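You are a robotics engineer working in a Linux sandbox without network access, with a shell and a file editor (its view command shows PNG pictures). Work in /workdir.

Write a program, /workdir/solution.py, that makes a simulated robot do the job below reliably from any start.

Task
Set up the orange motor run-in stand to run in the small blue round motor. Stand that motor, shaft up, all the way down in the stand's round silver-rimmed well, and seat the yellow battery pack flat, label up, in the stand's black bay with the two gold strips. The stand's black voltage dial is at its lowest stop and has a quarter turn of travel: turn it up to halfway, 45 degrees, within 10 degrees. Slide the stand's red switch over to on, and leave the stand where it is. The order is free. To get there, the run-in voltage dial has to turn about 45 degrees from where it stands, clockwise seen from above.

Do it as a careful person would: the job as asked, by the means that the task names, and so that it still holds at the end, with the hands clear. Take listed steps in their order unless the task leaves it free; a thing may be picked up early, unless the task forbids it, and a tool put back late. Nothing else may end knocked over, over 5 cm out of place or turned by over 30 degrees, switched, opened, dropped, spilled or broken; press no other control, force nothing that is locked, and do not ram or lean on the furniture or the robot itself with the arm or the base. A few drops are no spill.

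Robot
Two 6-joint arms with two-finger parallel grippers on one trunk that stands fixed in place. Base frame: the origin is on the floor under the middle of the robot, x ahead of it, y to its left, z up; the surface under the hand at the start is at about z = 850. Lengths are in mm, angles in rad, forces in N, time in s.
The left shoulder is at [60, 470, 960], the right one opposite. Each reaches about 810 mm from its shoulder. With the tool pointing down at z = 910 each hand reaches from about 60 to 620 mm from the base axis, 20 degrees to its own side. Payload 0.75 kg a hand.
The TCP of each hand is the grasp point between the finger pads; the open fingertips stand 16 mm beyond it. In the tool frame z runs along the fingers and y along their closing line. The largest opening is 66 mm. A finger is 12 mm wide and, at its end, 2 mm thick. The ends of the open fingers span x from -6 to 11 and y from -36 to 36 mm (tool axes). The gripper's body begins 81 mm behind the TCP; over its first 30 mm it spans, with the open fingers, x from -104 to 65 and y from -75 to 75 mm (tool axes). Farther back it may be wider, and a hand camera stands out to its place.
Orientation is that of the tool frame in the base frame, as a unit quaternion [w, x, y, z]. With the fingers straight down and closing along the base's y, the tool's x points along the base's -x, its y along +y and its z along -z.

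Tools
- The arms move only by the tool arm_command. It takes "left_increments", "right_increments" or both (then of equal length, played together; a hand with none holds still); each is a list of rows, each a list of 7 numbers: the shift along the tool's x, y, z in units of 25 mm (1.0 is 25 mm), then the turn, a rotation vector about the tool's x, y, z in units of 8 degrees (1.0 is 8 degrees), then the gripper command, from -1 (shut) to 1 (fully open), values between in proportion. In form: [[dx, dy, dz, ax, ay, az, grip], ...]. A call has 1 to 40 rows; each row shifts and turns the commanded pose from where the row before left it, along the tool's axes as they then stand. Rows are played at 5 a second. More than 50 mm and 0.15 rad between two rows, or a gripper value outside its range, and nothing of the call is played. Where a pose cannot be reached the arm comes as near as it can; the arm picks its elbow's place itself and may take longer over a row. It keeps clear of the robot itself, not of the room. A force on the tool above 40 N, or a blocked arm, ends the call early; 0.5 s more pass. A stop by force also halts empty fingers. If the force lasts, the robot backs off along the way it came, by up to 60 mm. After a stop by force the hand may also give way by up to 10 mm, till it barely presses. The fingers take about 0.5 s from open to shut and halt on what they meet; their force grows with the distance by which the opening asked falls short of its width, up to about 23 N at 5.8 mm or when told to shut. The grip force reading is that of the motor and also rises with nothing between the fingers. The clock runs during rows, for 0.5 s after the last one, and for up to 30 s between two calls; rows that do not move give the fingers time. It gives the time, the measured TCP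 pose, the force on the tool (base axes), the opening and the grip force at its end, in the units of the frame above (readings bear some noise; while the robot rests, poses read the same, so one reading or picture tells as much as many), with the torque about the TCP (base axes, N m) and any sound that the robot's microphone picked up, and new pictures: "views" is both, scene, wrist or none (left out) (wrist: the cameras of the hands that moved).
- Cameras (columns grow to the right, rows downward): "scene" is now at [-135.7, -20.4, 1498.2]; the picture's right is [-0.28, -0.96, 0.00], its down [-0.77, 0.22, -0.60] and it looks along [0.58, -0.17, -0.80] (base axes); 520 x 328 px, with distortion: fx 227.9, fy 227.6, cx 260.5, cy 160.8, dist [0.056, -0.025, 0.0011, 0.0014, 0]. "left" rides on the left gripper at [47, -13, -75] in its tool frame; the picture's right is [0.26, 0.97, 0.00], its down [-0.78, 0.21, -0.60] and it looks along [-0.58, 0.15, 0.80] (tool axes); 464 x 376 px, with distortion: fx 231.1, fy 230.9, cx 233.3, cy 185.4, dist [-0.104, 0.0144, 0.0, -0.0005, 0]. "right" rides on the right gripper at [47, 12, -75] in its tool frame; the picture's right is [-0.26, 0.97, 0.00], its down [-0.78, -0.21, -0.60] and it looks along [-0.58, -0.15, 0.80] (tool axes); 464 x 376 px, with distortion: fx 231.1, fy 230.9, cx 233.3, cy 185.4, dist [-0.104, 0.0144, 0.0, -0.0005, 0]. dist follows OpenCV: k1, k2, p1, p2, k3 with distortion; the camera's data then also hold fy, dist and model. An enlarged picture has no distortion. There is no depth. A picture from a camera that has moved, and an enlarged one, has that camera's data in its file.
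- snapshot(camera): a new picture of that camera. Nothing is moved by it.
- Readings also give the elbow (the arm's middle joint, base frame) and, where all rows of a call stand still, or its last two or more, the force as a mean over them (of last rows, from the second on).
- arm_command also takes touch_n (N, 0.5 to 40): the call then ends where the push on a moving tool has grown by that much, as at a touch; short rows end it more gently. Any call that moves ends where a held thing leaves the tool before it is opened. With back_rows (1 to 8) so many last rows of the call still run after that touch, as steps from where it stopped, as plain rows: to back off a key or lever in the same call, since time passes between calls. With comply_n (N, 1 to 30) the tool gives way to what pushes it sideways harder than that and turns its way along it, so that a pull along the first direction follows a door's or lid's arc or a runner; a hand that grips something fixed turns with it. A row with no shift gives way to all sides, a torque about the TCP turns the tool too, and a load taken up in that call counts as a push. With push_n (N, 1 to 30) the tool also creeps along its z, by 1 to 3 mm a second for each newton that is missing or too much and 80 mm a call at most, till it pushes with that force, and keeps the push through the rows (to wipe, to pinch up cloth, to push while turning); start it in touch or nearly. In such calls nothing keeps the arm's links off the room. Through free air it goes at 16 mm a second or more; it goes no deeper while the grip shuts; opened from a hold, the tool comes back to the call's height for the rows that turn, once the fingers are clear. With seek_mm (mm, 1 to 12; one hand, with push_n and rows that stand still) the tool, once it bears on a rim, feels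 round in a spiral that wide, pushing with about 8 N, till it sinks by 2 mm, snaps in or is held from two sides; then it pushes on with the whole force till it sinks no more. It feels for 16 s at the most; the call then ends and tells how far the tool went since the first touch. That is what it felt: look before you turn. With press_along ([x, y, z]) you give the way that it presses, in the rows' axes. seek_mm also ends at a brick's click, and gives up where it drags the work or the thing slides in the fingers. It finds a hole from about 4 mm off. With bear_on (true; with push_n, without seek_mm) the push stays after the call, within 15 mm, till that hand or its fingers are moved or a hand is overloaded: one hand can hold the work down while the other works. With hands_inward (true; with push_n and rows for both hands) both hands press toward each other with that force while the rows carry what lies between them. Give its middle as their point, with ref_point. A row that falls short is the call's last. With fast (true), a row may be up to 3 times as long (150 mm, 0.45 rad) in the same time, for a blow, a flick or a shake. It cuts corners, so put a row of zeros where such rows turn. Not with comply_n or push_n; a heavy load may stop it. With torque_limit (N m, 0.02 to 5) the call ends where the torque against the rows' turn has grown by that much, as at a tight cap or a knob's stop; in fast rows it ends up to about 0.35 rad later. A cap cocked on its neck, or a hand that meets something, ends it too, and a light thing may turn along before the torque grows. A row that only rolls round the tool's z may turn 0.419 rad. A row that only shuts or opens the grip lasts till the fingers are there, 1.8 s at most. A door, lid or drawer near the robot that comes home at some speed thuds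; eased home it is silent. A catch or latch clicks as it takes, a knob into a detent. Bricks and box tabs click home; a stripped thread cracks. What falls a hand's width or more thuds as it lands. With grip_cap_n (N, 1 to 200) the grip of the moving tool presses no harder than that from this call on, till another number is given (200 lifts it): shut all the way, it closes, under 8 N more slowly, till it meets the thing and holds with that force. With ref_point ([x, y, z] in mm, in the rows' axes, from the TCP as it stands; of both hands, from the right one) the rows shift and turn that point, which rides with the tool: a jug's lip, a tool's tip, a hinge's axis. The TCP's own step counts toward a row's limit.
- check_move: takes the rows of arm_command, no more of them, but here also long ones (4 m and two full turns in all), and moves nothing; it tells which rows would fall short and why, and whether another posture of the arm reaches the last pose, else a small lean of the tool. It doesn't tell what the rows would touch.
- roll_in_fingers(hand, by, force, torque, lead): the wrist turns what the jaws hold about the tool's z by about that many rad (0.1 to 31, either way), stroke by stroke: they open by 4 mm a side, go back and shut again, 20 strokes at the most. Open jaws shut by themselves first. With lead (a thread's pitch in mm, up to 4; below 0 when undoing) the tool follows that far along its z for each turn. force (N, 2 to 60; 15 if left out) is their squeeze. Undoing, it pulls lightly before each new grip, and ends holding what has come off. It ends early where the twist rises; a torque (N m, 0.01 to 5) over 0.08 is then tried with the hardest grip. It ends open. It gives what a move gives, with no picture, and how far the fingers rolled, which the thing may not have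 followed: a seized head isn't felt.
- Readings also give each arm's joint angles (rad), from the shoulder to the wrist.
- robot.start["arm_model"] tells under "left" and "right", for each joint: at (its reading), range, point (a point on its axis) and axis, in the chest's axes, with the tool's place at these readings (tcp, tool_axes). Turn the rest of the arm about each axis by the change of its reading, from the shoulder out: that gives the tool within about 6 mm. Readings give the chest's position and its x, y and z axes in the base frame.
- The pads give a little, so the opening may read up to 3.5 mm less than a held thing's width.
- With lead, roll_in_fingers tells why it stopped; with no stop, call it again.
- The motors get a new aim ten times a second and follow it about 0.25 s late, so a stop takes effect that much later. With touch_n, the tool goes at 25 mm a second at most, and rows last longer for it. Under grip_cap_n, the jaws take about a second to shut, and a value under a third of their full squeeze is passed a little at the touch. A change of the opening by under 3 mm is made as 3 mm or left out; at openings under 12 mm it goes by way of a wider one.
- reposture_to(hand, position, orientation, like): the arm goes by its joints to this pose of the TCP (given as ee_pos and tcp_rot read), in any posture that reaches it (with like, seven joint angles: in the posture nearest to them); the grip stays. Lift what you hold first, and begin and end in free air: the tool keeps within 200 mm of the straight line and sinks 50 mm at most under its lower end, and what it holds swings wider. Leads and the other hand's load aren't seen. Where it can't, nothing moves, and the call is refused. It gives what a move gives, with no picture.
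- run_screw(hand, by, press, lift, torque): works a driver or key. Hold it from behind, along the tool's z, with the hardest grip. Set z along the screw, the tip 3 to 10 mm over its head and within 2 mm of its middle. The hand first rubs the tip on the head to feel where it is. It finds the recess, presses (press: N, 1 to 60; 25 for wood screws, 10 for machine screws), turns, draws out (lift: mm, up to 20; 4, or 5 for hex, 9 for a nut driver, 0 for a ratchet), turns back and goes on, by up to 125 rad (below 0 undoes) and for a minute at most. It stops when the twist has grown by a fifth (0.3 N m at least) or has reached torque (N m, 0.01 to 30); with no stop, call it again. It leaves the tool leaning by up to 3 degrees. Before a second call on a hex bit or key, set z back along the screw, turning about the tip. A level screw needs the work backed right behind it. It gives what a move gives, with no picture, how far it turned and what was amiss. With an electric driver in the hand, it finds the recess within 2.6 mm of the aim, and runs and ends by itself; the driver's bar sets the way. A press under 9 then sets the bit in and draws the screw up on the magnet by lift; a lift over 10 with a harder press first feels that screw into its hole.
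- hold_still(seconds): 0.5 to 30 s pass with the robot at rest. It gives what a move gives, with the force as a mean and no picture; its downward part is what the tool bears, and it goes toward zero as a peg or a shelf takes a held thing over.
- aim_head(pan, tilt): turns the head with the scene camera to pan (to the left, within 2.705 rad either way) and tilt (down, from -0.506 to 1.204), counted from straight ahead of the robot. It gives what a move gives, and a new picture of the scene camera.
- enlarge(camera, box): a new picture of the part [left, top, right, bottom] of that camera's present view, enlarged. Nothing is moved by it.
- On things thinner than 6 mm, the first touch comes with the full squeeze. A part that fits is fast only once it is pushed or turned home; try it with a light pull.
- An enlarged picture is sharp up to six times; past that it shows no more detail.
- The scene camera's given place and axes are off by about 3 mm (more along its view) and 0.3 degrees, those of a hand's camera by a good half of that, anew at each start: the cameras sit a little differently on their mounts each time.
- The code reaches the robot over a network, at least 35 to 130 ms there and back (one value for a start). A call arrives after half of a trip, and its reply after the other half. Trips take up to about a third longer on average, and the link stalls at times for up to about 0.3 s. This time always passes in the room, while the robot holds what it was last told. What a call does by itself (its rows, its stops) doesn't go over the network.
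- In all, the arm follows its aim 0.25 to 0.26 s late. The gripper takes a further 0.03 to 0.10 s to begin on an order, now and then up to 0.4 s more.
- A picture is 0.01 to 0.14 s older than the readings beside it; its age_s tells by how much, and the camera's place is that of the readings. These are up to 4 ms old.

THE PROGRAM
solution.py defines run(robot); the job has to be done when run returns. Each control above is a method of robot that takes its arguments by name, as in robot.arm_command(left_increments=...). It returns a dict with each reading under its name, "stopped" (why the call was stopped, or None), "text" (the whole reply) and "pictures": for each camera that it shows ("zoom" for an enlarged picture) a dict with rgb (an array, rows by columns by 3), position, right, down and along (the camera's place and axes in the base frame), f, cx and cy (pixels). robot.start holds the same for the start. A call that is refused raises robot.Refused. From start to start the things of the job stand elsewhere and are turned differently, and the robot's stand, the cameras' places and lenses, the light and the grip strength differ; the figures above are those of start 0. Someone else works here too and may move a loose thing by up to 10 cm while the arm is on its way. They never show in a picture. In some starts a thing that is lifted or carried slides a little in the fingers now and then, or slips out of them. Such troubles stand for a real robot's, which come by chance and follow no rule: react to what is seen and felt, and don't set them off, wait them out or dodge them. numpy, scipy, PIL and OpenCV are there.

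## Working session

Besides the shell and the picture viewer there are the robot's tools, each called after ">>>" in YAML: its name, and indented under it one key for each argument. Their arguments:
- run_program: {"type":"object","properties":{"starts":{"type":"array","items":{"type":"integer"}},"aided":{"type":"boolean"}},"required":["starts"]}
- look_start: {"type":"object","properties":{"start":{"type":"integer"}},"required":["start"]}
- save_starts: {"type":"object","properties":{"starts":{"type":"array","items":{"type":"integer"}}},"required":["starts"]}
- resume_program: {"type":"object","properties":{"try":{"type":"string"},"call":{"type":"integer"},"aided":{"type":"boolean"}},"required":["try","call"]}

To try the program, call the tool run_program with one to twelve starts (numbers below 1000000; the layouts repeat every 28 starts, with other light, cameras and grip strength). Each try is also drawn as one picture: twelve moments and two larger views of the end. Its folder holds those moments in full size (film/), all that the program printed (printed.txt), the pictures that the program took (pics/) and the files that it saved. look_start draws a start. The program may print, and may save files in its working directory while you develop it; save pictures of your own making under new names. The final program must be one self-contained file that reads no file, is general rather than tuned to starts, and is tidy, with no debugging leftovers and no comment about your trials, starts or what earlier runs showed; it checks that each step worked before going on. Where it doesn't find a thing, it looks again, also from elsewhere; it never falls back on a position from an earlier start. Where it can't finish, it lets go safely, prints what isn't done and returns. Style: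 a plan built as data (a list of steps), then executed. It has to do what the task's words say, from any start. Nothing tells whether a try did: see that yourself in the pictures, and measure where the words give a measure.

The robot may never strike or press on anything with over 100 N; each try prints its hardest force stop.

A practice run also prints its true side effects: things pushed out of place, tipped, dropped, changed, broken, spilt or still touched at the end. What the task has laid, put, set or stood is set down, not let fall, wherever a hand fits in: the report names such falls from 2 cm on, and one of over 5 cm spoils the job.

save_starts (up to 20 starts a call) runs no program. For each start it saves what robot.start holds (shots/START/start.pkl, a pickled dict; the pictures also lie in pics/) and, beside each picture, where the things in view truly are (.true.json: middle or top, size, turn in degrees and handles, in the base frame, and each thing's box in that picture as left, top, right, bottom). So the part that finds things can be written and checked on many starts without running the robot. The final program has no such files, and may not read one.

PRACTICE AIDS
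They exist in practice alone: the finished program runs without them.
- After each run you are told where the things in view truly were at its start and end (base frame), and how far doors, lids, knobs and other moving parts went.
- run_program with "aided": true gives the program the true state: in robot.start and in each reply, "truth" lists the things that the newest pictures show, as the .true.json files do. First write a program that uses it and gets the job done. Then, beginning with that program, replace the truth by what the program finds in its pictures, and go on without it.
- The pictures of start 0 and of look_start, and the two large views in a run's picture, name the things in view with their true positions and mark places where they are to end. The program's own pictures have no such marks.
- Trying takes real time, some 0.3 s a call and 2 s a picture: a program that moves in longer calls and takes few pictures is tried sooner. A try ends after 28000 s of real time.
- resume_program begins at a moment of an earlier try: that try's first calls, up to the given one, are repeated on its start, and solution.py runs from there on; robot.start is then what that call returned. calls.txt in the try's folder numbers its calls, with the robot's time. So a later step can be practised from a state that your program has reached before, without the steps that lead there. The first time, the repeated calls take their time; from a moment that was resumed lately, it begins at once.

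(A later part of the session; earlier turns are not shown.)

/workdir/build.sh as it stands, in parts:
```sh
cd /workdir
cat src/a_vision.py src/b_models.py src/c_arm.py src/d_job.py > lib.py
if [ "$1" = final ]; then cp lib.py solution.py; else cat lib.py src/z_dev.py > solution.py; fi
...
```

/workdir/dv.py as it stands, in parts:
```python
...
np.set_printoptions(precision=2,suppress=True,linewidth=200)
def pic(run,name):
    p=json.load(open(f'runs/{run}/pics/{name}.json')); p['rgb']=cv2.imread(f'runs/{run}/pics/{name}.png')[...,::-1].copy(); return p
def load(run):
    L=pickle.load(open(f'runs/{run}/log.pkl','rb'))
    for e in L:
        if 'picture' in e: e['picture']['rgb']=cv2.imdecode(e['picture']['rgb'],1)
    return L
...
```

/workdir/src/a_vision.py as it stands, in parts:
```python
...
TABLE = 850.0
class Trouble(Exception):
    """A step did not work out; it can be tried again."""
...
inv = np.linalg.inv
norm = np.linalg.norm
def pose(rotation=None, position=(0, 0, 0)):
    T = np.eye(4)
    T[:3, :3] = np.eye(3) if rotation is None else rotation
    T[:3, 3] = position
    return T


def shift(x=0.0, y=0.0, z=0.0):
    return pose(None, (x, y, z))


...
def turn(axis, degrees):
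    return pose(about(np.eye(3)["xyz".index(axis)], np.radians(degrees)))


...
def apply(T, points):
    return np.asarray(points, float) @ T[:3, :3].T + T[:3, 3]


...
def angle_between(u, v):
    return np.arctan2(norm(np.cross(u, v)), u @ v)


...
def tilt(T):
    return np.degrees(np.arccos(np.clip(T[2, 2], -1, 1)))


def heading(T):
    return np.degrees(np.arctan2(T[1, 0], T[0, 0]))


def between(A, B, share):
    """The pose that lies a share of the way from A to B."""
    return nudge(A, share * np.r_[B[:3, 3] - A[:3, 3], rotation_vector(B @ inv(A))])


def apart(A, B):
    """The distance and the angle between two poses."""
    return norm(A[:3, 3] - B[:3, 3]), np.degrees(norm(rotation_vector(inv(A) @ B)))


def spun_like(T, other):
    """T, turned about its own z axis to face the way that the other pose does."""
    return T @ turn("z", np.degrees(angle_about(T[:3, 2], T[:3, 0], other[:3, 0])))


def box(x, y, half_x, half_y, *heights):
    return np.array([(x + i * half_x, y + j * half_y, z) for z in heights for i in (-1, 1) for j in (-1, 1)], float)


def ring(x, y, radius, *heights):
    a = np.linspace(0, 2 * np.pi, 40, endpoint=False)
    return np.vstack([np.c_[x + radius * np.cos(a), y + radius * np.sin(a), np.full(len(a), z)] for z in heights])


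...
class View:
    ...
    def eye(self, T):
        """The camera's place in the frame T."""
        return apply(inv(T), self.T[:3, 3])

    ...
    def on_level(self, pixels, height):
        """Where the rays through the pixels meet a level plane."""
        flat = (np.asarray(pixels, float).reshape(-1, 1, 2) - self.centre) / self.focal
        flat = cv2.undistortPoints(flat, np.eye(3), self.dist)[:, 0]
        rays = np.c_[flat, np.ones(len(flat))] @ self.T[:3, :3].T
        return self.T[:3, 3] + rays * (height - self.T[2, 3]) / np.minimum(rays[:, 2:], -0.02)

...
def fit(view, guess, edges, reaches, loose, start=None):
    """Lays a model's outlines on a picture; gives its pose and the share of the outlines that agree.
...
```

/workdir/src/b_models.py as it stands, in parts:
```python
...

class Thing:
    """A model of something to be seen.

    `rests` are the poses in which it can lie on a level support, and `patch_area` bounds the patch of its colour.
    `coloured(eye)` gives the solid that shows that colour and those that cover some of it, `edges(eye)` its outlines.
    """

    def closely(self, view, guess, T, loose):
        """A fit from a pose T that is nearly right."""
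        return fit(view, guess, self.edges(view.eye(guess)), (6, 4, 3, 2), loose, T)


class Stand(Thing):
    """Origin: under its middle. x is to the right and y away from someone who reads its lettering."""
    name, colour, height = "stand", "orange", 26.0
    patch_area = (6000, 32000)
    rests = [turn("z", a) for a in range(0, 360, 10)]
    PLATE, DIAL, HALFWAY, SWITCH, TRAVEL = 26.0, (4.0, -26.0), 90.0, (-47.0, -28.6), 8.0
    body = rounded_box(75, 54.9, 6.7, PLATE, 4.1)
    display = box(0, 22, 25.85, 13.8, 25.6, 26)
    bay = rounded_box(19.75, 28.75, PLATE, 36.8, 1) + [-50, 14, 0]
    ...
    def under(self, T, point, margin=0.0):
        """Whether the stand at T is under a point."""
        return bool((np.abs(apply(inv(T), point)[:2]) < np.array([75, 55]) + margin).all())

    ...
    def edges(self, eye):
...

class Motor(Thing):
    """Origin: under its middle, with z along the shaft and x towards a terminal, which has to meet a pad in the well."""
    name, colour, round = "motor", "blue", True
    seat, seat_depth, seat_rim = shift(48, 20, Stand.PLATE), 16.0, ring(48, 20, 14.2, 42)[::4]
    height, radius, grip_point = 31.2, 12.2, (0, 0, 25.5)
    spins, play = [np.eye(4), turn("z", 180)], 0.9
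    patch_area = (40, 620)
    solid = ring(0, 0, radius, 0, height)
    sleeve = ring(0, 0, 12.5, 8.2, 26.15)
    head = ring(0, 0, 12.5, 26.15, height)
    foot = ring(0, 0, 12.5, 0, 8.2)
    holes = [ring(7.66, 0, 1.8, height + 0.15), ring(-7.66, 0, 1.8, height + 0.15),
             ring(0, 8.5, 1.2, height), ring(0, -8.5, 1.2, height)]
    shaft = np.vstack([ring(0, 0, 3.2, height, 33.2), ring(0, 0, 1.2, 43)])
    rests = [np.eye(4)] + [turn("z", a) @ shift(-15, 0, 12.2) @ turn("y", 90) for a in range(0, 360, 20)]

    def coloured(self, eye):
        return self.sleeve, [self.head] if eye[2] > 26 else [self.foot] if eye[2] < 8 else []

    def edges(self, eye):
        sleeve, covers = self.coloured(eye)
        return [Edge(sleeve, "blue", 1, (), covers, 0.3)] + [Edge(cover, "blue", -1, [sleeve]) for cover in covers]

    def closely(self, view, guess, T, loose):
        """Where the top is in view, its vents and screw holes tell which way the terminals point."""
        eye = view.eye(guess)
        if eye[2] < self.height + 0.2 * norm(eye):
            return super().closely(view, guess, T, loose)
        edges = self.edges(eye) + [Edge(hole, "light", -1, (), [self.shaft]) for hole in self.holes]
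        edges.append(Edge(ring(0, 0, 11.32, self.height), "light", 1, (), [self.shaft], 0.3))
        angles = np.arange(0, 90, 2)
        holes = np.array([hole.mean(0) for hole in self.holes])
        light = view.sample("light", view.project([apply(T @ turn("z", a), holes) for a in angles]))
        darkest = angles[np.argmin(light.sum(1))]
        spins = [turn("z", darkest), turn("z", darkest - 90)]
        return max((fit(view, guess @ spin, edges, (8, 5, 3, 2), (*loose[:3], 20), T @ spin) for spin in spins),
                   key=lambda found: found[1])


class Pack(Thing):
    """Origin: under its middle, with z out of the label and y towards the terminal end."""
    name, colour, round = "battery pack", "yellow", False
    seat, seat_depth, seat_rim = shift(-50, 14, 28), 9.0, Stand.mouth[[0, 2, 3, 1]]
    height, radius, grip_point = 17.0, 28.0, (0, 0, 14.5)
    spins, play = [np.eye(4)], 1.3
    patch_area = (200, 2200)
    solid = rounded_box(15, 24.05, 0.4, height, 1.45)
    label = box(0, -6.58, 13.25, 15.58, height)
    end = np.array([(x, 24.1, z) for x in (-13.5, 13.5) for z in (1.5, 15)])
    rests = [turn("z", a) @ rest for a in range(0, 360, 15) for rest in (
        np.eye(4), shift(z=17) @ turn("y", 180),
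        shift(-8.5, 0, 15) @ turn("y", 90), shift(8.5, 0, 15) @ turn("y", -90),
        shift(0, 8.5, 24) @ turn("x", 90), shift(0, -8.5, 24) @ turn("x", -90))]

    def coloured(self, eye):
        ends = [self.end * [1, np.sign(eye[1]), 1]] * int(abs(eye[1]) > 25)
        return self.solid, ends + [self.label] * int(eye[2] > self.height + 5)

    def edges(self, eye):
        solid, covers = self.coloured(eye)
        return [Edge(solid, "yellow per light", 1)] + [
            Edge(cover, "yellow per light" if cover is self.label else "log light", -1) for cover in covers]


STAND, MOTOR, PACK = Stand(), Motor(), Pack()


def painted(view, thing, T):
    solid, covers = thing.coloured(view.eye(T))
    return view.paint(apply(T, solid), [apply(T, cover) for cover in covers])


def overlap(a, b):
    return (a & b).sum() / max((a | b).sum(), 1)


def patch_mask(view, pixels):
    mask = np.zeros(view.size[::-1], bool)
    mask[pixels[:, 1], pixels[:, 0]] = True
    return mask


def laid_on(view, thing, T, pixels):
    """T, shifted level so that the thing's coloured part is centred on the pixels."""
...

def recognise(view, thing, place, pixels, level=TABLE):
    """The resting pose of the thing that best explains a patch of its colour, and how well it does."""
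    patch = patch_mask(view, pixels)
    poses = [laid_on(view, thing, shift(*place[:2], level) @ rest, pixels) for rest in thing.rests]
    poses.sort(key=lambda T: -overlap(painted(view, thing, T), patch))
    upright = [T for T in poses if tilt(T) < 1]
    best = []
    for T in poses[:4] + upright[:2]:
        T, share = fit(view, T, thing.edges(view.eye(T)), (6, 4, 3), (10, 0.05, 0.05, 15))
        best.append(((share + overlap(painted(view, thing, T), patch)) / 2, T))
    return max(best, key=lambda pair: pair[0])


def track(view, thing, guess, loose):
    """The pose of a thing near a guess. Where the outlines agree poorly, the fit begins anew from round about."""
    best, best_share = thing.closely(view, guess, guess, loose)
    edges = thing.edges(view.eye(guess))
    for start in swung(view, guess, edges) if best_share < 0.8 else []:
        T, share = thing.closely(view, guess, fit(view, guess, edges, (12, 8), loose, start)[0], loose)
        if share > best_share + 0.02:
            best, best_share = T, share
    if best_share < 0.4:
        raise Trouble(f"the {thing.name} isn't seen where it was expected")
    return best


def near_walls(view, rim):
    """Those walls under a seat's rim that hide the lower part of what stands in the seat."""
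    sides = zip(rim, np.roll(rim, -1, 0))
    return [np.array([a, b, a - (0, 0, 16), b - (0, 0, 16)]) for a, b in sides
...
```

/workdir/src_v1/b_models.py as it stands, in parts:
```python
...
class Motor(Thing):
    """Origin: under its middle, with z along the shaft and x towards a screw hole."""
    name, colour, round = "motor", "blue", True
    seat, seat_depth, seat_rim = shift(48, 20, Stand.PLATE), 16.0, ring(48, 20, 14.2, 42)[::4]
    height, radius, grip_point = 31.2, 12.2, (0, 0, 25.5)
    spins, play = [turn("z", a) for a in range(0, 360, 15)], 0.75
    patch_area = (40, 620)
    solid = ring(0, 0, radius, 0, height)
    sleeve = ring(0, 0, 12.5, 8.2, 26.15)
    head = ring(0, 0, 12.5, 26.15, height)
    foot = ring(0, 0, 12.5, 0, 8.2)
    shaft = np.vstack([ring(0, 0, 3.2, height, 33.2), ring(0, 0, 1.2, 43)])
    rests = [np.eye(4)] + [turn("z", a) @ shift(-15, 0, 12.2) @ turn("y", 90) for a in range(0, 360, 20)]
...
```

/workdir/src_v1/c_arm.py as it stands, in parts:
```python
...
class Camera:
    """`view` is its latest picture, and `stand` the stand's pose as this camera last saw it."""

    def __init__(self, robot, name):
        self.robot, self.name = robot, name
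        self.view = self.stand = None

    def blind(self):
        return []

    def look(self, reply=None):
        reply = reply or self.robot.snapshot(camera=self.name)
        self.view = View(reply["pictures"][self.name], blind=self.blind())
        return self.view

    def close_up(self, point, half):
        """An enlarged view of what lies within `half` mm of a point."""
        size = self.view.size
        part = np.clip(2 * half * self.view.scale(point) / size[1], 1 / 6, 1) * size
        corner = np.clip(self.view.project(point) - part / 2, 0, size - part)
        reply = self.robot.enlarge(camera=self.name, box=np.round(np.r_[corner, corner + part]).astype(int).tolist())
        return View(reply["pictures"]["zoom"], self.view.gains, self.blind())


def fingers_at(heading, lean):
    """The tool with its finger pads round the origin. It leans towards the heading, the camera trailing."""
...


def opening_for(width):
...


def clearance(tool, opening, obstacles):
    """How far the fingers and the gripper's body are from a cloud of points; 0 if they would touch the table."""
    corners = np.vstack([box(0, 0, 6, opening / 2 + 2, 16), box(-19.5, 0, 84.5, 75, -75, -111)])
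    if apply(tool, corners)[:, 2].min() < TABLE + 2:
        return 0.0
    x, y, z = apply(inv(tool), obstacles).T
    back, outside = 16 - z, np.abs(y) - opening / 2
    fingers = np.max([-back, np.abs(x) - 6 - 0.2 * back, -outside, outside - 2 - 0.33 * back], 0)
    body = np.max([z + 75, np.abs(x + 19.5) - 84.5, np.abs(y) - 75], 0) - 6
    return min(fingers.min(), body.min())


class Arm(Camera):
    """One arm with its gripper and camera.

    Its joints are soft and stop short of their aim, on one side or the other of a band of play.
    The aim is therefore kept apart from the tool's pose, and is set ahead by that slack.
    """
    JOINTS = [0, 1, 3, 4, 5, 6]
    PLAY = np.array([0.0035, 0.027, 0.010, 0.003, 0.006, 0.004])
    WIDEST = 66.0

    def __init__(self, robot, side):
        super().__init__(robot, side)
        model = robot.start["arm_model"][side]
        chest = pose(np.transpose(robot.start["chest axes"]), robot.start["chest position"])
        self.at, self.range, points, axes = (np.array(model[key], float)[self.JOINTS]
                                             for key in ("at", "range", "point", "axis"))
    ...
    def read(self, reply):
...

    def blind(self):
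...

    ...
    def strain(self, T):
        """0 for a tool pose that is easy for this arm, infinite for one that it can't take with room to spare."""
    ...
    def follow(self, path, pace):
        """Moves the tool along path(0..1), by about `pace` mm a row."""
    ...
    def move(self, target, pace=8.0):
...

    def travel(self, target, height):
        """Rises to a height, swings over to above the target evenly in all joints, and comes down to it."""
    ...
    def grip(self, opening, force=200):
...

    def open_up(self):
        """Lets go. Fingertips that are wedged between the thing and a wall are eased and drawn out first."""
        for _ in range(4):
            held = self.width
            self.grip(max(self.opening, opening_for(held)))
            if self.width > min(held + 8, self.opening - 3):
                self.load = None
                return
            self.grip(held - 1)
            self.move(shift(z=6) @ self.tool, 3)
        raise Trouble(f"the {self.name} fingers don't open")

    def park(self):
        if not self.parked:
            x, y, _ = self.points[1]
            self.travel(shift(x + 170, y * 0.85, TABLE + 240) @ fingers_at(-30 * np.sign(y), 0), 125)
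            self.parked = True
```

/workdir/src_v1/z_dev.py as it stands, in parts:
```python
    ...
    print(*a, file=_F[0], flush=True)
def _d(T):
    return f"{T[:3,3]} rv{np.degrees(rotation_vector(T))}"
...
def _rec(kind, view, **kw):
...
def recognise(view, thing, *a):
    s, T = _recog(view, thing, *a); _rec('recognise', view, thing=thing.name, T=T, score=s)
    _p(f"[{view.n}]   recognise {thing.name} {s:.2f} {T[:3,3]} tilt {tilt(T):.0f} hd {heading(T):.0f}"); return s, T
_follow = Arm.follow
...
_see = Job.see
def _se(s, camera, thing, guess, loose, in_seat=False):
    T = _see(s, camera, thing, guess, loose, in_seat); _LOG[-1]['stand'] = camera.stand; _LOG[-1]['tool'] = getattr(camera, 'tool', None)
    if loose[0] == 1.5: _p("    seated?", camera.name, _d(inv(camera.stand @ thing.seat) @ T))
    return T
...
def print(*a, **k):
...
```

```bash
cd /workdir && python3 - <<'E'
p='src/b_models.py'; s=open(p).read()
s=s.replace('''    """Origin: under its middle, with z along the shaft and x towards a terminal, which has to meet a pad in the well."""''','''    """Origin: under its middle, with z along the shaft and x towards a screw hole.

    It makes contact only with its screw holes in line with the two gold pads in the well.
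    """''')
s=s.replace('''    holes = [ring(7.66, 0, 1.8, height + 0.15), ring(-7.66, 0, 1.8, height + 0.15),
             ring(0, 8.5, 1.2, height), ring(0, -8.5, 1.2, height)]''','''    holes = [ring(8.5, 0, 1.2, height), ring(-8.5, 0, 1.2, height),
             ring(0, 7.66, 1.8, height + 0.15), ring(0, -7.66, 1.8, height + 0.15)]''')
s=s.replace('its vents and screw holes tell which way the terminals point','its screw holes and vents tell how the motor is spun')
s=s.replace('''        return max((fit(view, guess @ spin, edges, (8, 5, 3, 2), (*loose[:3], 20), T @ spin) for spin in spins),
                   key=lambda found: found[1])''','''        return max((fit(view, guess @ spin, edges, (8, 5, 3, 2), (*loose[:3], 20), T @ spin)
                    for spin in spins if apart(T @ spin, guess)[1] < 25 + 5 * loose[3]),
                   key=lambda found: found[1], default=(T, 0.0))''')
a=s.index('def recognise('); b=s.index('def track(')
s=s[:a]+'''def recognise(view, thing, place, pixels, level, loose):
    """The resting pose of the thing on a level that best explains a patch of its colour, and how well it does."""
    patch = patch_mask(view, pixels)
    poses = [laid_on(view, thing, shift(*place[:2], level) @ rest, pixels) for rest in thing.rests]
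    poses.sort(key=lambda T: -overlap(painted(view, thing, T), patch))
    upright = [T for T in poses if tilt(T) < 1]
    sightings = []
    for guess in poses[:4] + upright[:2]:
        T, _ = fit(view, guess, thing.edges(view.eye(guess)), (10, 6), loose)
        T, share = thing.closely(view, guess, T, loose)
        sightings.append(Sighting((2 * share + overlap(painted(view, thing, T), patch)) / 3, T))
    return max(sightings, key=lambda sighting: sighting.score)


'''+s[b:]
s=s.replace('''STAND, MOTOR, PACK = Stand(), Motor(), Pack()
''','''STAND, MOTOR, PACK = Stand(), Motor(), Pack()

Sighting = namedtuple("Sighting", "score pose")
''')
open(p,'w').write(s)

p='src/a_vision.py'; s=open(p).read()
a=s.index('def spun_like'); b=s.index('def box(')
s=s[:a]+s[b:]
a=s.index('def heading'); b=s.index('def between')
s=s[:a]+s[b:]
open(p,'w').write(s)

p='src/c_arm.py'; s=open(p).read()
s=s.replace('[0.0035, 0.027, 0.010, 0.003, 0.006, 0.004]','[0.004, 0.034, 0.011, 0.004, 0.006, 0.005]')
s=s.replace('''    """`view` is its latest picture, and `stand` the stand's pose as this camera last saw it."""
''','''    """`view` is its latest picture, and `stand` the stand's pose as this camera last saw it.

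    `DOUBT` is how far a resting pose may be off as it sees it, given as `fit` takes it.
    """
    DOUBT = (10, 0.05, 0.05, 15)
''')
s=s.replace('''    JOINTS = [0, 1, 3, 4, 5, 6]
''','''    DOUBT = (10, 3, 2, 15)
    JOINTS = [0, 1, 3, 4, 5, 6]
''')
a=s.index('def clearance'); b=s.index('class Arm')
s=s[:a]+'''def clearance(tool, opening, shut, obstacles):
    """How far the closing fingers and the gripper's body are from a cloud of points; 0 if they touch the table."""
    corners = np.vstack([box(0, 0, 6, opening / 2 + 2, 16), box(-19.5, 0, 84.5, 75, -75, -111)])
    if apply(tool, corners)[:, 2].min() < TABLE + 2:
        return 0.0
    x, y, z = apply(inv(tool), obstacles).T
    back, aside = 16 - z, np.abs(y)
    fingers = np.max([-back, np.abs(x) - 6 - 0.2 * back, shut / 2 - aside, aside - opening / 2 - 2 - 0.33 * back], 0)
    body = np.max([z + 75, np.abs(x + 19.5) - 84.5, aside - 75], 0) - 6
    return min(fingers.min(), body.min())


'''+s[b:]
a=s.index('    def open_up'); b=s.index('    def park')
s=s[:a]+'''    def open_up(self, by=26):
        """Lets go. Fingertips that are wedged between the thing and a wall are eased and drawn out first."""
        for _ in range(4):
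            held = self.width
            self.grip(max(self.opening, held + by))
            if self.width > min(held + by / 2, self.opening - 2.5):
                self.load = None
                return
            self.grip(held - 1)
            self.move(shift(z=6) @ self.tool, 3)
        raise Trouble(f"the {self.name} fingers don't open")

    def lower(self, most):
        """Lowers the tool in short strokes till it no longer follows, by `most` mm at most."""
        for _ in range(int(most / 3) + 1):
            before = self.tool[2, 3]
            self.move(shift(z=-3) @ self.tool, 3)
            if before - self.tool[2, 3] < 1.3 and self.last_sank < 1.3:
                break

'''+s[b:]
s=s.replace(' and self.last_sank < 1.3','')
open(p,'w').write(s)
E
cat > src/d_job.py <<'E'


# ---------------------------------------------------------------- choosing how to hold and carry

LEANS = (-40, -35, -20, -10, 0, 10, 20, 25, 30, 35, 40, 50, 55)
HEADINGS = [turn("z", a) for a in range(0, 360, 15)]
RELAY_SPOTS = [(x, -112, 0) for x in (-100, -50, 0, 50, 100)] + [(x, y, 0) for x in (-135, 135) for y in (-55, 10)]
HOVER, CARRY_HEIGHT = 70.0, 95.0

# `grasp` is the tool's pose in the frame of the thing, and `width` that of the thing between the fingers.
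Hold = namedtuple("Hold", "cost arm grasp width")
Carry = namedtuple("Carry", "cost hold goal")


class Planner:
    """Weighs tool poses by reach, view and room, given the stand's pose and points on everything in the way."""

    def __init__(self, arms, stand, obstacles):
        self.arms, self.stand, self.obstacles = arms, stand, obstacles

    def effort(self, arm, tool, opening, shut):
        if abs(tool[2, 1]) > 0.4 or tool[2, 2] > -0.5:
            return np.inf
        cost = ((np.degrees(np.arctan2(-tool[2, 0], -tool[2, 2])) - 18) / 22) ** 4
        cost += max(arm.strain(T) for T in (tool, tool @ shift(z=-HOVER), shift(z=55) @ tool))
        if cost == np.inf:
            return cost
        if STAND.under(self.stand, tool[:3, 3], 10):
            cost += (np.degrees(angle_between(tool[:3, 1], -self.stand[:3, 0])) / 35) ** 2
        room = clearance(tool, opening, shut, self.obstacles)
        return np.inf if room < 2 else cost + (max(12 - room, 0) / 6) ** 2

    def holds(self, thing, T):
        """The ways to take a thing that rests at T, the easiest first. On the stand it may be taken higher up."""
        rest = max(thing.rests, key=lambda rest: round(rest[2, :3] @ T[2, :3], 6))
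        x, y, z = apply(rest, thing.grip_point)
        headings = range(0, 360, 90 if not thing.round else 15 if tilt(rest) < 1 else 180)
        holds = []
        for direction, lean, up in product(headings, LEANS, (0, 5) if STAND.under(self.stand, T[:3, 3], 20) else (0,)):
            grasp = inv(rest) @ shift(x, y, max(z, 12) + up) @ fingers_at(direction, lean)
            width = np.ptp(thing.solid @ grasp[:3, 1])
            holds += [Hold(self.effort(arm, T @ grasp, opening_for(width), width) + (width > 40) + up / 2,
                           arm, grasp, width) for arm in self.arms]
        return sorted((hold for hold in holds if hold.cost < np.inf), key=lambda hold: hold.cost)

    def cheapest(self, holds, goals):
        """The easiest carry with one of the holds to one of the goals, which are pairs of a pose and a cost."""
        best = Carry(np.inf, None, None)
        for hold, (goal, cost) in product(holds, goals):
            if hold.cost + cost < best.cost:
                tool = shift(z=9 * (goal[2, 3] > TABLE + 25)) @ goal @ hold.grasp
                total = hold.cost + cost + self.effort(hold.arm, tool, opening_for(hold.width), hold.width)
                if total < best.cost:
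                    best = Carry(total, hold, goal)
        return best

    def free_spots(self, more=()):
        spots = [shift(x, y, TABLE) for x, y, _ in [*apply(self.stand, RELAY_SPOTS), *more]]
        return [spot for spot in spots if norm(self.obstacles[:, :2] - spot[:2, 3], axis=1).min() > 42]

    def next_carry(self, thing, T):
        """Straight to the seat if that is easy, else to a free spot on the table, upright if that can be done."""
        holds, spots = self.holds(thing, T), self.free_spots([T[:3, 3]])
        seats = [(self.stand @ thing.seat @ spin, 0) for spin in thing.spins]
        best = self.cheapest(holds, seats if tilt(T) < 40 else [])
        if best.cost > 6:
            seating = [hold._replace(cost=0) for seat, _ in seats for hold in self.holds(thing, shift(z=9) @ seat)[:4]]
            relays = [(spot @ heading, 4 + min((self.cheapest([hold], [(spot @ heading, 0)]).cost for hold in seating),
                                               default=np.inf)) for spot in spots for heading in HEADINGS]
            best = min(best, self.cheapest(holds, sorted(relays, key=lambda relay: relay[1])),
                       key=lambda carry: carry.cost)
        if best.cost == np.inf:
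            best = self.cheapest(holds, [(spot @ rest, tilt(rest) / 10) for spot in spots[:5] for rest in thing.rests])
        if best.cost == np.inf:
            raise Trouble(f"no hand can take the {thing.name} as it lies")
        return best

    def hold_on_stand(self, point, directions, opening, sweep=0.0):
        """The easiest hold round a point of the stand that can also be turned by `sweep` about it."""
        holds = []
        for arm, direction, lean in product(self.arms, directions, range(15, 45, 5)):
            grasps = [shift(*point) @ fingers_at(direction + turned, lean) for turned in (0, sweep)]
            cost = sum(self.effort(arm, shift(z=9) @ self.stand @ grasp, opening, opening) for grasp in grasps)
            holds.append(Hold(cost, arm, grasps[0], opening))
        hold = min(holds, key=lambda hold: hold.cost)
        if hold.cost == np.inf:
            raise Trouble("no hand can get at that part of the stand")
        return hold


# ---------------------------------------------------------------- the job

class Job:
    def __init__(self, robot):
        self.robot = robot
        self.head = Camera(robot, "scene")
        self.arms = [Arm(robot, side) for side in ("left", "right")]
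        self.stand = None
        self.seated = set()
        self.clutter = []

    # Finding things

    def park(self, but=None):
        for arm in self.arms:
            if arm is not but:
                arm.park()

    def lookouts(self):
        """Yields cameras with a new picture of the table: the head turned a few ways, then each hand."""
        self.park()
        for pan, down in ((0.0, 0.9), (0.4, 0.8), (-0.4, 0.8)):
            self.head.look(self.robot.aim_head(pan=pan, tilt=down))
            yield self.head
        for arm in self.arms:
            x, y, _ = arm.points[1]
            arm.travel(shift(x + 370, y * 0.25, TABLE + 170) @ fingers_at(-50 * np.sign(y), 25), 170)
            arm.stand = None
            arm.look()
            yield arm
            arm.park()

    def within_reach(self, place):
        return any(place[0] > arm.points[1][0] and norm(place - arm.points[1]) < 760 for arm in self.arms)

    def sighting(self, camera, thing, place, half):
        """The best sighting of a thing in a close-up of a place, on the table or on top of the stand."""
        view = camera.close_up(place, half)
        sightings = [Sighting(0.0, None)]
        for spot, pixels in view.patches(thing.colour, place[2], *thing.patch_area):
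            if norm(spot - place) > 0.7 * half:
                continue
            for level in (TABLE, TABLE + STAND.PLATE) if thing is not STAND else (TABLE,):
                spot = view.on_level(pixels.mean(0), level + thing.height / 2)[0]
                raised = level > TABLE
                if thing is STAND or raised == STAND.under(self.stand, spot, 20 if raised else -15):
                    sightings.append(recognise(view, thing, spot, pixels, level, camera.DOUBT))
        return max(sightings, key=lambda sighting: sighting.score)

    def find_stand(self):
        for camera in self.lookouts():
            patches = camera.view.patches(STAND.colour, TABLE + STAND.PLATE, *STAND.patch_area)
            for place, _ in sorted(patches, key=lambda patch: np.ptp(patch[1], axis=0).max()):
                score, T = self.sighting(camera, STAND, place, 100) if self.within_reach(place) else (0.0, None)
                if score > 0.5:
                    self.stand = camera.stand = T
                    return camera
        raise Trouble("the stand wasn't found")

    def find(self, thing):
        """The pose of a loose thing. Other coloured things near it are noted as clutter."""
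        best = Sighting(0.0, None)
        for camera in self.lookouts():
            views = [camera.close_up(self.stand[:3, 3] * [1, 0, 1] + [-20, y, 0], 210) for y in (230, -230)]
            places = [place for view in views
                      for place, _ in view.patches(thing.colour, TABLE + thing.height / 2, *thing.patch_area)]
            places = [place for k, place in enumerate(places)
                      if self.within_reach(place) and all(norm(place - other) > 20 for other in places[:k])]
            for place in sorted(places, key=lambda place: STAND.under(self.stand, place, 10)):
                best = max(best, self.sighting(camera, thing, place, 60), key=lambda sighting: sighting.score)
                if best.score > 0.78:
                    break
            if best.score > 0.6:
                middle = apply(best.pose, (0, 0, thing.height / 2))
                self.clutter = [point for view in views for _, pixels in view.patches("any", TABLE, 40, np.inf)
                                for point in view.on_level(pixels[::5], TABLE + 10) + (0, 0, 10)
                                if norm(point - middle) > thing.radius + 18 and not STAND.under(self.stand, point, 30)]
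                return best.pose
        raise Trouble(f"the {thing.name} wasn't found")

    def planner(self):
        seated = [apply(self.stand @ thing.seat, thing.solid) for thing in self.seated]
        obstacles = np.vstack([apply(self.stand, STAND.surface), *seated, *self.clutter])
        return Planner(self.arms, self.stand, obstacles)

    def see_stand(self, camera, covers=()):
        """Finds the stand in the camera's latest picture, where `covers` hide some of it."""
        first = camera.stand is None
        guess = self.stand if first else camera.stand
        seated = [apply(guess @ thing.seat, thing.solid) for thing in self.seated]
        camera.view.blind = camera.blind() + seated + list(covers)
        camera.stand = track(camera.view, STAND, guess, (15, 15, 5, 5) if first else (3, 3, 1, 1))
        return camera.stand

    def see(self, camera, thing, guess, loose):
        """A loose thing's pose from a close-up."""
        view = camera.close_up(apply(guess, (0, 0, thing.height / 2)), thing.radius + 18)
        if camera.stand is not None and thing.is_in_seat(camera.stand, guess):
            view.blind += near_walls(view, apply(camera.stand, thing.seat_rim))
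        return track(view, thing, guess, loose)

    def see_load(self, arm):
        """Looks at what the hand holds, which may have slid in the fingers; gives its pose."""
        thing, hold = arm.load
        if arm.width < hold.width - 5:
            raise Trouble(f"the {thing.name} has slipped out of the fingers")
        arm.look()
        T = self.see(arm, thing, arm.tool @ inv(hold.grasp), (3, 3, 4, 4))
        arm.load = thing, hold._replace(grasp=inv(T) @ arm.tool)
        return T

    # Moving things

    def hover(self, arm, tool, opening):
        self.park(but=arm)
        arm.opening = opening
        arm.stand = None
        arm.travel(tool @ shift(z=-HOVER), CARRY_HEIGHT)
        arm.look()

    def close_in(self, arm, grasp, measure, tolerance):
        """Brings the tool to a grasp along its own axis; `measure` gives the frame of the grasp from a new look."""
        target = measure() @ grasp
        for gap in (36, 16, 5, 0):
            for _ in range(3):
                aim = target @ shift(z=-gap)
                arm.move(aim if apart(aim, arm.tool)[1] > 1.5 else pose(arm.tool[:3, :3], aim[:3, 3]), 7)
                arm.look()
                target = measure() @ grasp
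                off = (inv(target) @ arm.tool)[:3, 3] + (0, 0, gap)
                miss = max(norm(off[:2]) - gap / 8, abs(off[2]) - gap / 3)
                if miss < tolerance:
                    break
            if miss > tolerance + 3:
                raise Trouble("the hand doesn't settle where it should")

    def approach(self, thing):
        """Brings a hand over a thing; chooses anew while the hand's camera shows it to lie otherwise than thought."""
        T = self.find(thing)
        for _ in range(4):
            carry = self.planner().next_carry(thing, T)
            arm, expected = carry.hold.arm, T
            self.hover(arm, T @ carry.hold.grasp, opening_for(carry.hold.width))
            if STAND.under(self.stand, T[:3, 3], 10):
                self.see_stand(arm, [apply(T, thing.solid)])
            score, T = self.sighting(arm, thing, apply(T, (0, 0, thing.height / 2)), 70)
            if score < 0.4:
                raise Trouble(f"the {thing.name} is no longer where it was seen")
            T = thing.nearest_alike(self.see(arm, thing, T, (8, 8, 8, 15)), expected)
            distance, angle = apart(T, expected)
            if distance < 25 and angle < 14:
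                return T, carry
        raise Trouble(f"it isn't clear how the {thing.name} lies")

    def pick(self, thing, T, hold):
        arm, seen = hold.arm, T

        def measure():
            nonlocal seen
            seen = self.see(arm, thing, seen, (8, 8, 3, 6))
            if apart(seen, T)[1] > 20:
                raise Trouble(f"the {thing.name} no longer lies as it was seen")
            return seen

        self.close_in(arm, hold.grasp, measure, 2.0)
        grasp = inv(seen) @ arm.tool
        arm.grip(0)
        if abs(arm.width - hold.width + 1) > 4:
            raise Trouble(f"the fingers missed the {thing.name}")
        arm.load = thing, hold._replace(grasp=grasp @ shift(y=apply(inv(grasp), (0, 0, thing.height / 2))[1]))
        arm.move(shift(z=30) @ arm.tool, 6)
        self.see_load(arm)

    def offset(self, arm, goal):
        """The pose of the load in the frame of its goal on the stand."""
        T = self.see_load(arm)
        stand = self.see_stand(arm, [apply(T, arm.load[0].solid)])
        return inv(stand @ goal) @ T

    def steer(self, arm, goal, off, height):
        """Moves the load from an offset to a height over its goal and gives the new offset."""
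        thing, hold = arm.load
        straight = apart(off, np.eye(4))[1] < (1.5 if height > thing.seat_depth + 10 else 3.5)
        target = arm.stand @ goal @ pose(off[:3, :3] if straight else None, (0, 0, height)) @ hold.grasp
        if arm.strain(target) == np.inf or target[2, 2] > -0.5:
            raise Trouble(f"the {thing.name} has turned too far in the fingers")
        arm.move(target, 4)
        return self.offset(arm, goal)

    def insert(self, arm, goal):
        """Lowers the load into its seat in short downward strokes, which the arm follows best."""
        thing, hold = arm.load
        rim = thing.seat_depth
        arm.stand = None
        arm.travel(self.stand @ goal @ shift(z=rim + 40) @ hold.grasp, CARRY_HEIGHT)
        off = self.offset(arm, goal)
        for attempt in range(5):
            off = self.steer(arm, goal, off, rim + 23)
            for gap in (15, 9, 4, 1.5, -4):
                centred = norm(off[:2, 3]) < thing.play + 0.2 * attempt
                if centred and off[2, 3] < rim + 6.5:
                    off = self.steer(arm, goal, off, rim - 4)
                    break
                if gap > 0 and off[2, 3] > rim + gap + 1.5:
                    off = self.steer(arm, goal, off, rim + gap)
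            if off[2, 3] < rim - 1.5:
                return self.seat(arm, goal, off)
        raise Trouble(f"the {thing.name} doesn't go into its seat")

    def seat(self, arm, goal, off):
        """Lets the load down in its seat as far as the fingertips stay clear of the rim, and lets go."""
        for _ in range(2):
            thing, hold = arm.load
            fingertips = apply(hold.grasp, box(0, 0, 6, 0, 16))[:, 2].min()
            lowest = max(thing.seat_depth + 3 - fingertips, 0)
            if off[2, 3] > lowest + 2:
                off = self.steer(arm, goal, off, lowest)
        arm.open_up(by=5)
        arm.move(shift(z=6) @ arm.tool, 4)
        self.release(arm)

    def put_down(self, arm, goal):
        arm.travel(shift(z=28) @ goal @ arm.load[1].grasp, CARRY_HEIGHT)
        self.see_load(arm)
        arm.move(shift(z=9) @ goal @ arm.load[1].grasp, 5)
        arm.lower(20)
        self.release(arm)

    def release(self, arm):
        arm.open_up()
        arm.move(arm.tool @ shift(z=-HOVER), 7)

    def let_go(self):
        """After trouble: what is still held is set down on the table, and the hands draw back."""
        for arm in self.arms:
            if arm.load and arm.width > arm.load[1].width - 5:
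                planner = self.planner()
                goals = [(spot @ heading, 0) for spot in planner.free_spots() for heading in HEADINGS]
                _, hold, goal = planner.cheapest([arm.load[1]], [(shift(z=10) @ goal, 0) for goal, _ in goals])
                if hold:
                    arm.travel(shift(z=15) @ goal @ hold.grasp, CARRY_HEIGHT)
                arm.lower(arm.tool[2, 3] - TABLE)
            if not arm.parked:
                arm.open_up()
                arm.park()
        self.stand = None

    # The steps; each gives the arm whose camera is left looking at the result

    def install(self, thing):
        self.seated.discard(thing)
        for _ in range(5):
            T, (_, hold, goal) = self.approach(thing)
            arm = hold.arm
            if arm.stand is None or not thing.is_seated(arm.stand, T):
                self.pick(thing, T, hold)
                if not STAND.under(self.stand, goal[:3, 3]):
                    self.put_down(arm, goal)
                    continue
                self.insert(arm, inv(self.stand) @ goal)
            self.seated.add(thing)
            return arm
        raise Trouble(f"the {thing.name} didn't get to its seat")

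    def set_dial(self):
        hold = self.planner().hold_on_stand((*STAND.DIAL, 38.5), range(45, 181, 15), 44, -45)
        arm = hold.arm
        self.hover(arm, self.stand @ hold.grasp, hold.width)
        self.see_stand(arm)
        for _ in range(3):
            way = STAND.HALFWAY - self.pointer(arm)
            if abs(way) < 3:
                break
            grasp = shift(*STAND.DIAL) @ turn("z", -22.5 - way / 2) @ inv(shift(*STAND.DIAL)) @ hold.grasp
            self.close_in(arm, grasp, lambda: self.see_stand(arm), 1.6)
            arm.grip(0, 14)
            if arm.width < 15:
                raise Trouble("the fingers missed the dial")
            pivot, start = arm.stand @ shift(*STAND.DIAL), arm.tool
            arm.follow(lambda share: pivot @ turn("z", share * way) @ inv(pivot) @ start, 9)
            self.release(arm)
            arm.look()
            self.see_stand(arm)
        return arm

    def switch_on(self):
        """The open fingers are centred just past the on position; as they shut, one of them slides the switch."""
        x, y = STAND.SWITCH
        hold = self.planner().hold_on_stand((x + STAND.TRAVEL, y, 35.5), [90], 36)
        arm = hold.arm
        self.hover(arm, self.stand @ hold.grasp, hold.width)
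        self.see_stand(arm)
        for beyond in (1.0, 2.5, 4.0):
            if self.slider(arm) > STAND.TRAVEL - 0.9:
                break
            self.close_in(arm, shift(beyond) @ hold.grasp, lambda: self.see_stand(arm), 1.4)
            arm.grip(0, 14)
            self.release(arm)
            arm.look()
            self.see_stand(arm)
        return arm

    # The checks; each needs the stand's pose from the camera's latest picture

    def pointer(self, camera):
        return STAND.pointer(camera.close_up(apply(camera.stand, (*STAND.DIAL, 42)), 30), camera.stand)

    def slider(self, camera):
        return STAND.slider(camera.close_up(apply(camera.stand, (*STAND.SWITCH, 30)), 30), camera.stand)

    def is_seated(self, camera, thing):
        return thing.is_seated(camera.stand, self.see(camera, thing, camera.stand @ thing.seat, (1.5, 8, 6, 4)))

    def dial_is_halfway(self, camera):
        return abs(self.pointer(camera) - STAND.HALFWAY) < 7

    def switch_is_on(self, camera):
        return self.slider(camera) > STAND.TRAVEL - 1.5


# ---------------------------------------------------------------- the plan

Step = namedtuple("Step", "goal do check arguments", defaults=((),))

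PLAN = [
    Step("the battery pack lies in the bay", Job.install, Job.is_seated, (PACK,)),
    Step("the motor stands in the well", Job.install, Job.is_seated, (MOTOR,)),
    Step("the dial is at halfway", Job.set_dial, Job.dial_is_halfway),
    Step("the switch is on", Job.switch_on, Job.switch_is_on),
]
TRIES = 6


def carry_out(job, step):
    """Does a step and tells whether the hand's camera confirms it; after trouble it lets go and begins anew."""
    for _ in range(TRIES):
        try:
            if job.stand is None:
                job.find_stand()
            arm = step.do(job, *step.arguments)
            arm.look()
            job.see_stand(arm)
            if step.check(job, arm, *step.arguments):
                return True
            raise Trouble("the check failed")
        except (Trouble, job.robot.Refused) as trouble:
            print(f"Trouble before {step.goal}: {trouble}")
        try:
            job.let_go()
        except (Trouble, job.robot.Refused) as trouble:
            print(f"Trouble in letting go: {trouble}")
    return False


def in_doubt(job):
    """The steps that can't be seen to hold with the hands clear."""
    doubtful, camera = [], None
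    for step in PLAN:
        try:
            camera = camera or job.find_stand()
            if not step.check(job, camera, *step.arguments):
                doubtful.append(step)
        except (Trouble, job.robot.Refused):
            doubtful.append(step)
    return doubtful


def run(robot):
    job = Job(robot)
    for step in PLAN:
        carry_out(job, step)
    undone = [step for step in in_doubt(job) if not carry_out(job, step)]
    try:
        job.park()
    except (Trouble, robot.Refused) as trouble:
        print(f"Trouble in drawing back: {trouble}")
    for step in PLAN:
        print(f"{'Not done' if step in undone else 'Done'}: {step.goal}.")
E
python3 - <<'E'
p='/workdir/src/b_models.py'; s=open(p).read()
s=s.replace('''class Stand(Thing):''','''class Part(Thing):
    """A loose thing that has a seat on the stand.

    It goes in at `seat` turned by any of `spins`, with `play` mm to spare; `seat_rim` is `seat_depth` above that.
    """

    def nearest_alike(self, T, other):
        """Of the poses that look the same as T, the nearest to another."""
        alike = self.spins if tilt(T) < 45 or not self.round else HEADINGS
        return min((T @ spin for spin in alike), key=lambda P: apart(P, other)[1])

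    def is_in_seat(self, stand, T):
        x, y, z = apply(inv(stand @ self.seat), T[:3, 3])
        return np.hypot(x, y) < 8 and z < self.seat_depth

    def is_seated(self, stand, T):
        off = self.nearest_alike(inv(stand @ self.seat) @ T, np.eye(4))
        return norm(off[:2, 3]) < 4 and abs(off[2, 3]) < 3.5 and tilt(off) < 7 and apart(off, np.eye(4))[1] < 16


class Stand(Thing):''')
s=s.replace('class Motor(Thing)','class Motor(Part)').replace('class Pack(Thing)','class Pack(Part)')
s=s.replace('''class Thing:''','''HEADINGS = [turn("z", a) for a in range(0, 360, 15)]


class Thing:''')
s=s.replace('rests = [turn("z", a) @ rest for a in range(0, 360, 15) for rest in (','rests = [heading @ rest for heading in HEADINGS for rest in (')
open(p,'w').write(s)
p='/workdir/src/d_job.py'; s=open(p).read()
s=s.replace('HEADINGS = [turn("z", a) for a in range(0, 360, 15)]\n','')
open(p,'w').write(s)
p='/workdir/src/z_dev.py'; s=open(p).read()
s=s.replace("def _d(T):","def heading(T): return np.degrees(np.arctan2(T[1, 0], T[0, 0]))\ndef _d(T):")
s=s.replace("tilt {tilt(T):.0f} hd {heading(T):.0f}\"); return s, T","tilt {tilt(T):.0f} hd {heading(T):.0f}\"); return Sighting(s, T)")
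s=s.replace("_rec('recognise', view, thing=thing.name, T=T, score=s)","_rec('recognise', view, thing=thing.name, T=T, score=s, args=a)")
s=s.replace("def _se(s, camera, thing, guess, loose, in_seat=False):\n    T = _see(s, camera, thing, guess, loose, in_seat)","def _se(s, camera, thing, guess, loose):\n    T = _see(s, camera, thing, guess, loose)")
open(p,'w').write(s)
p='/workdir/dv.py'; s=open(p).read()
s=s.replace("def pic(","def heading(T): return np.degrees(np.arctan2(T[1, 0], T[0, 0]))\ndef pic(")
open(p,'w').write(s)
E
sh build.sh; cat t5.py
```

```text
import pickle,time,json,sys
from lib import *
np.set_printoptions(precision=0,suppress=True,linewidth=200)
def hd(T): return f"hd {np.degrees(np.arctan2(-T[0,1], T[1,1])):.0f} ln {np.degrees(np.arctan2(-T[2,0], -T[2,2])):.0f}"
import subprocess,re
rows=subprocess.run(['python3','tab.py'],capture_output=True,text=True).stdout.split('\n')[:28]
for k,l in enumerate(rows):
    v=[float(x) for x in re.findall(r'-?\d+\.\d+',l)]
    class R: start=pickle.load(open(f'shots/{k}/start.pkl','rb'))
    j=Job(R); j.stand=shift(v[8],v[9],TABLE)@turn('z',v[11])
    out=f"{k} S{v[8:10]} "; t0=time.time()
    for th,T in ((MOTOR,shift(v[0],v[1],TABLE)),(PACK,shift(v[4],v[5],TABLE)@turn('z',v[7]))):
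        for i in range(3):
            c=j.planner().next_carry(th,T)
            out+=f"| {th.name[0]} {c.cost:.1f} {c.hold.arm.name[0]} {hd(T@c.hold.grasp)}>{hd(c.goal@c.hold.grasp).split()[1]}{' W' if c.hold.width>40 else ''} "
            T=c.goal
            if STAND.under(j.stand,T[:3,3]): break
            out+=f"@{T[:2,3]}"
        j.seated.add(th)
    h=j.planner().hold_on_stand((*STAND.DIAL, 38.5), range(45, 181, 15), 44, -45); out+=f"| d {h.cost:.1f} {h.arm.name[0]} {hd(j.stand@h.grasp)}"
    h=j.planner().hold_on_stand((-39,-28.6, 35.5), [90], 36); out+=f"| s {h.cost:.1f} {h.arm.name[0]} {hd(j.stand@h.grasp)}"
    print(out,'%.0fs'%(time.time()-t0))
```

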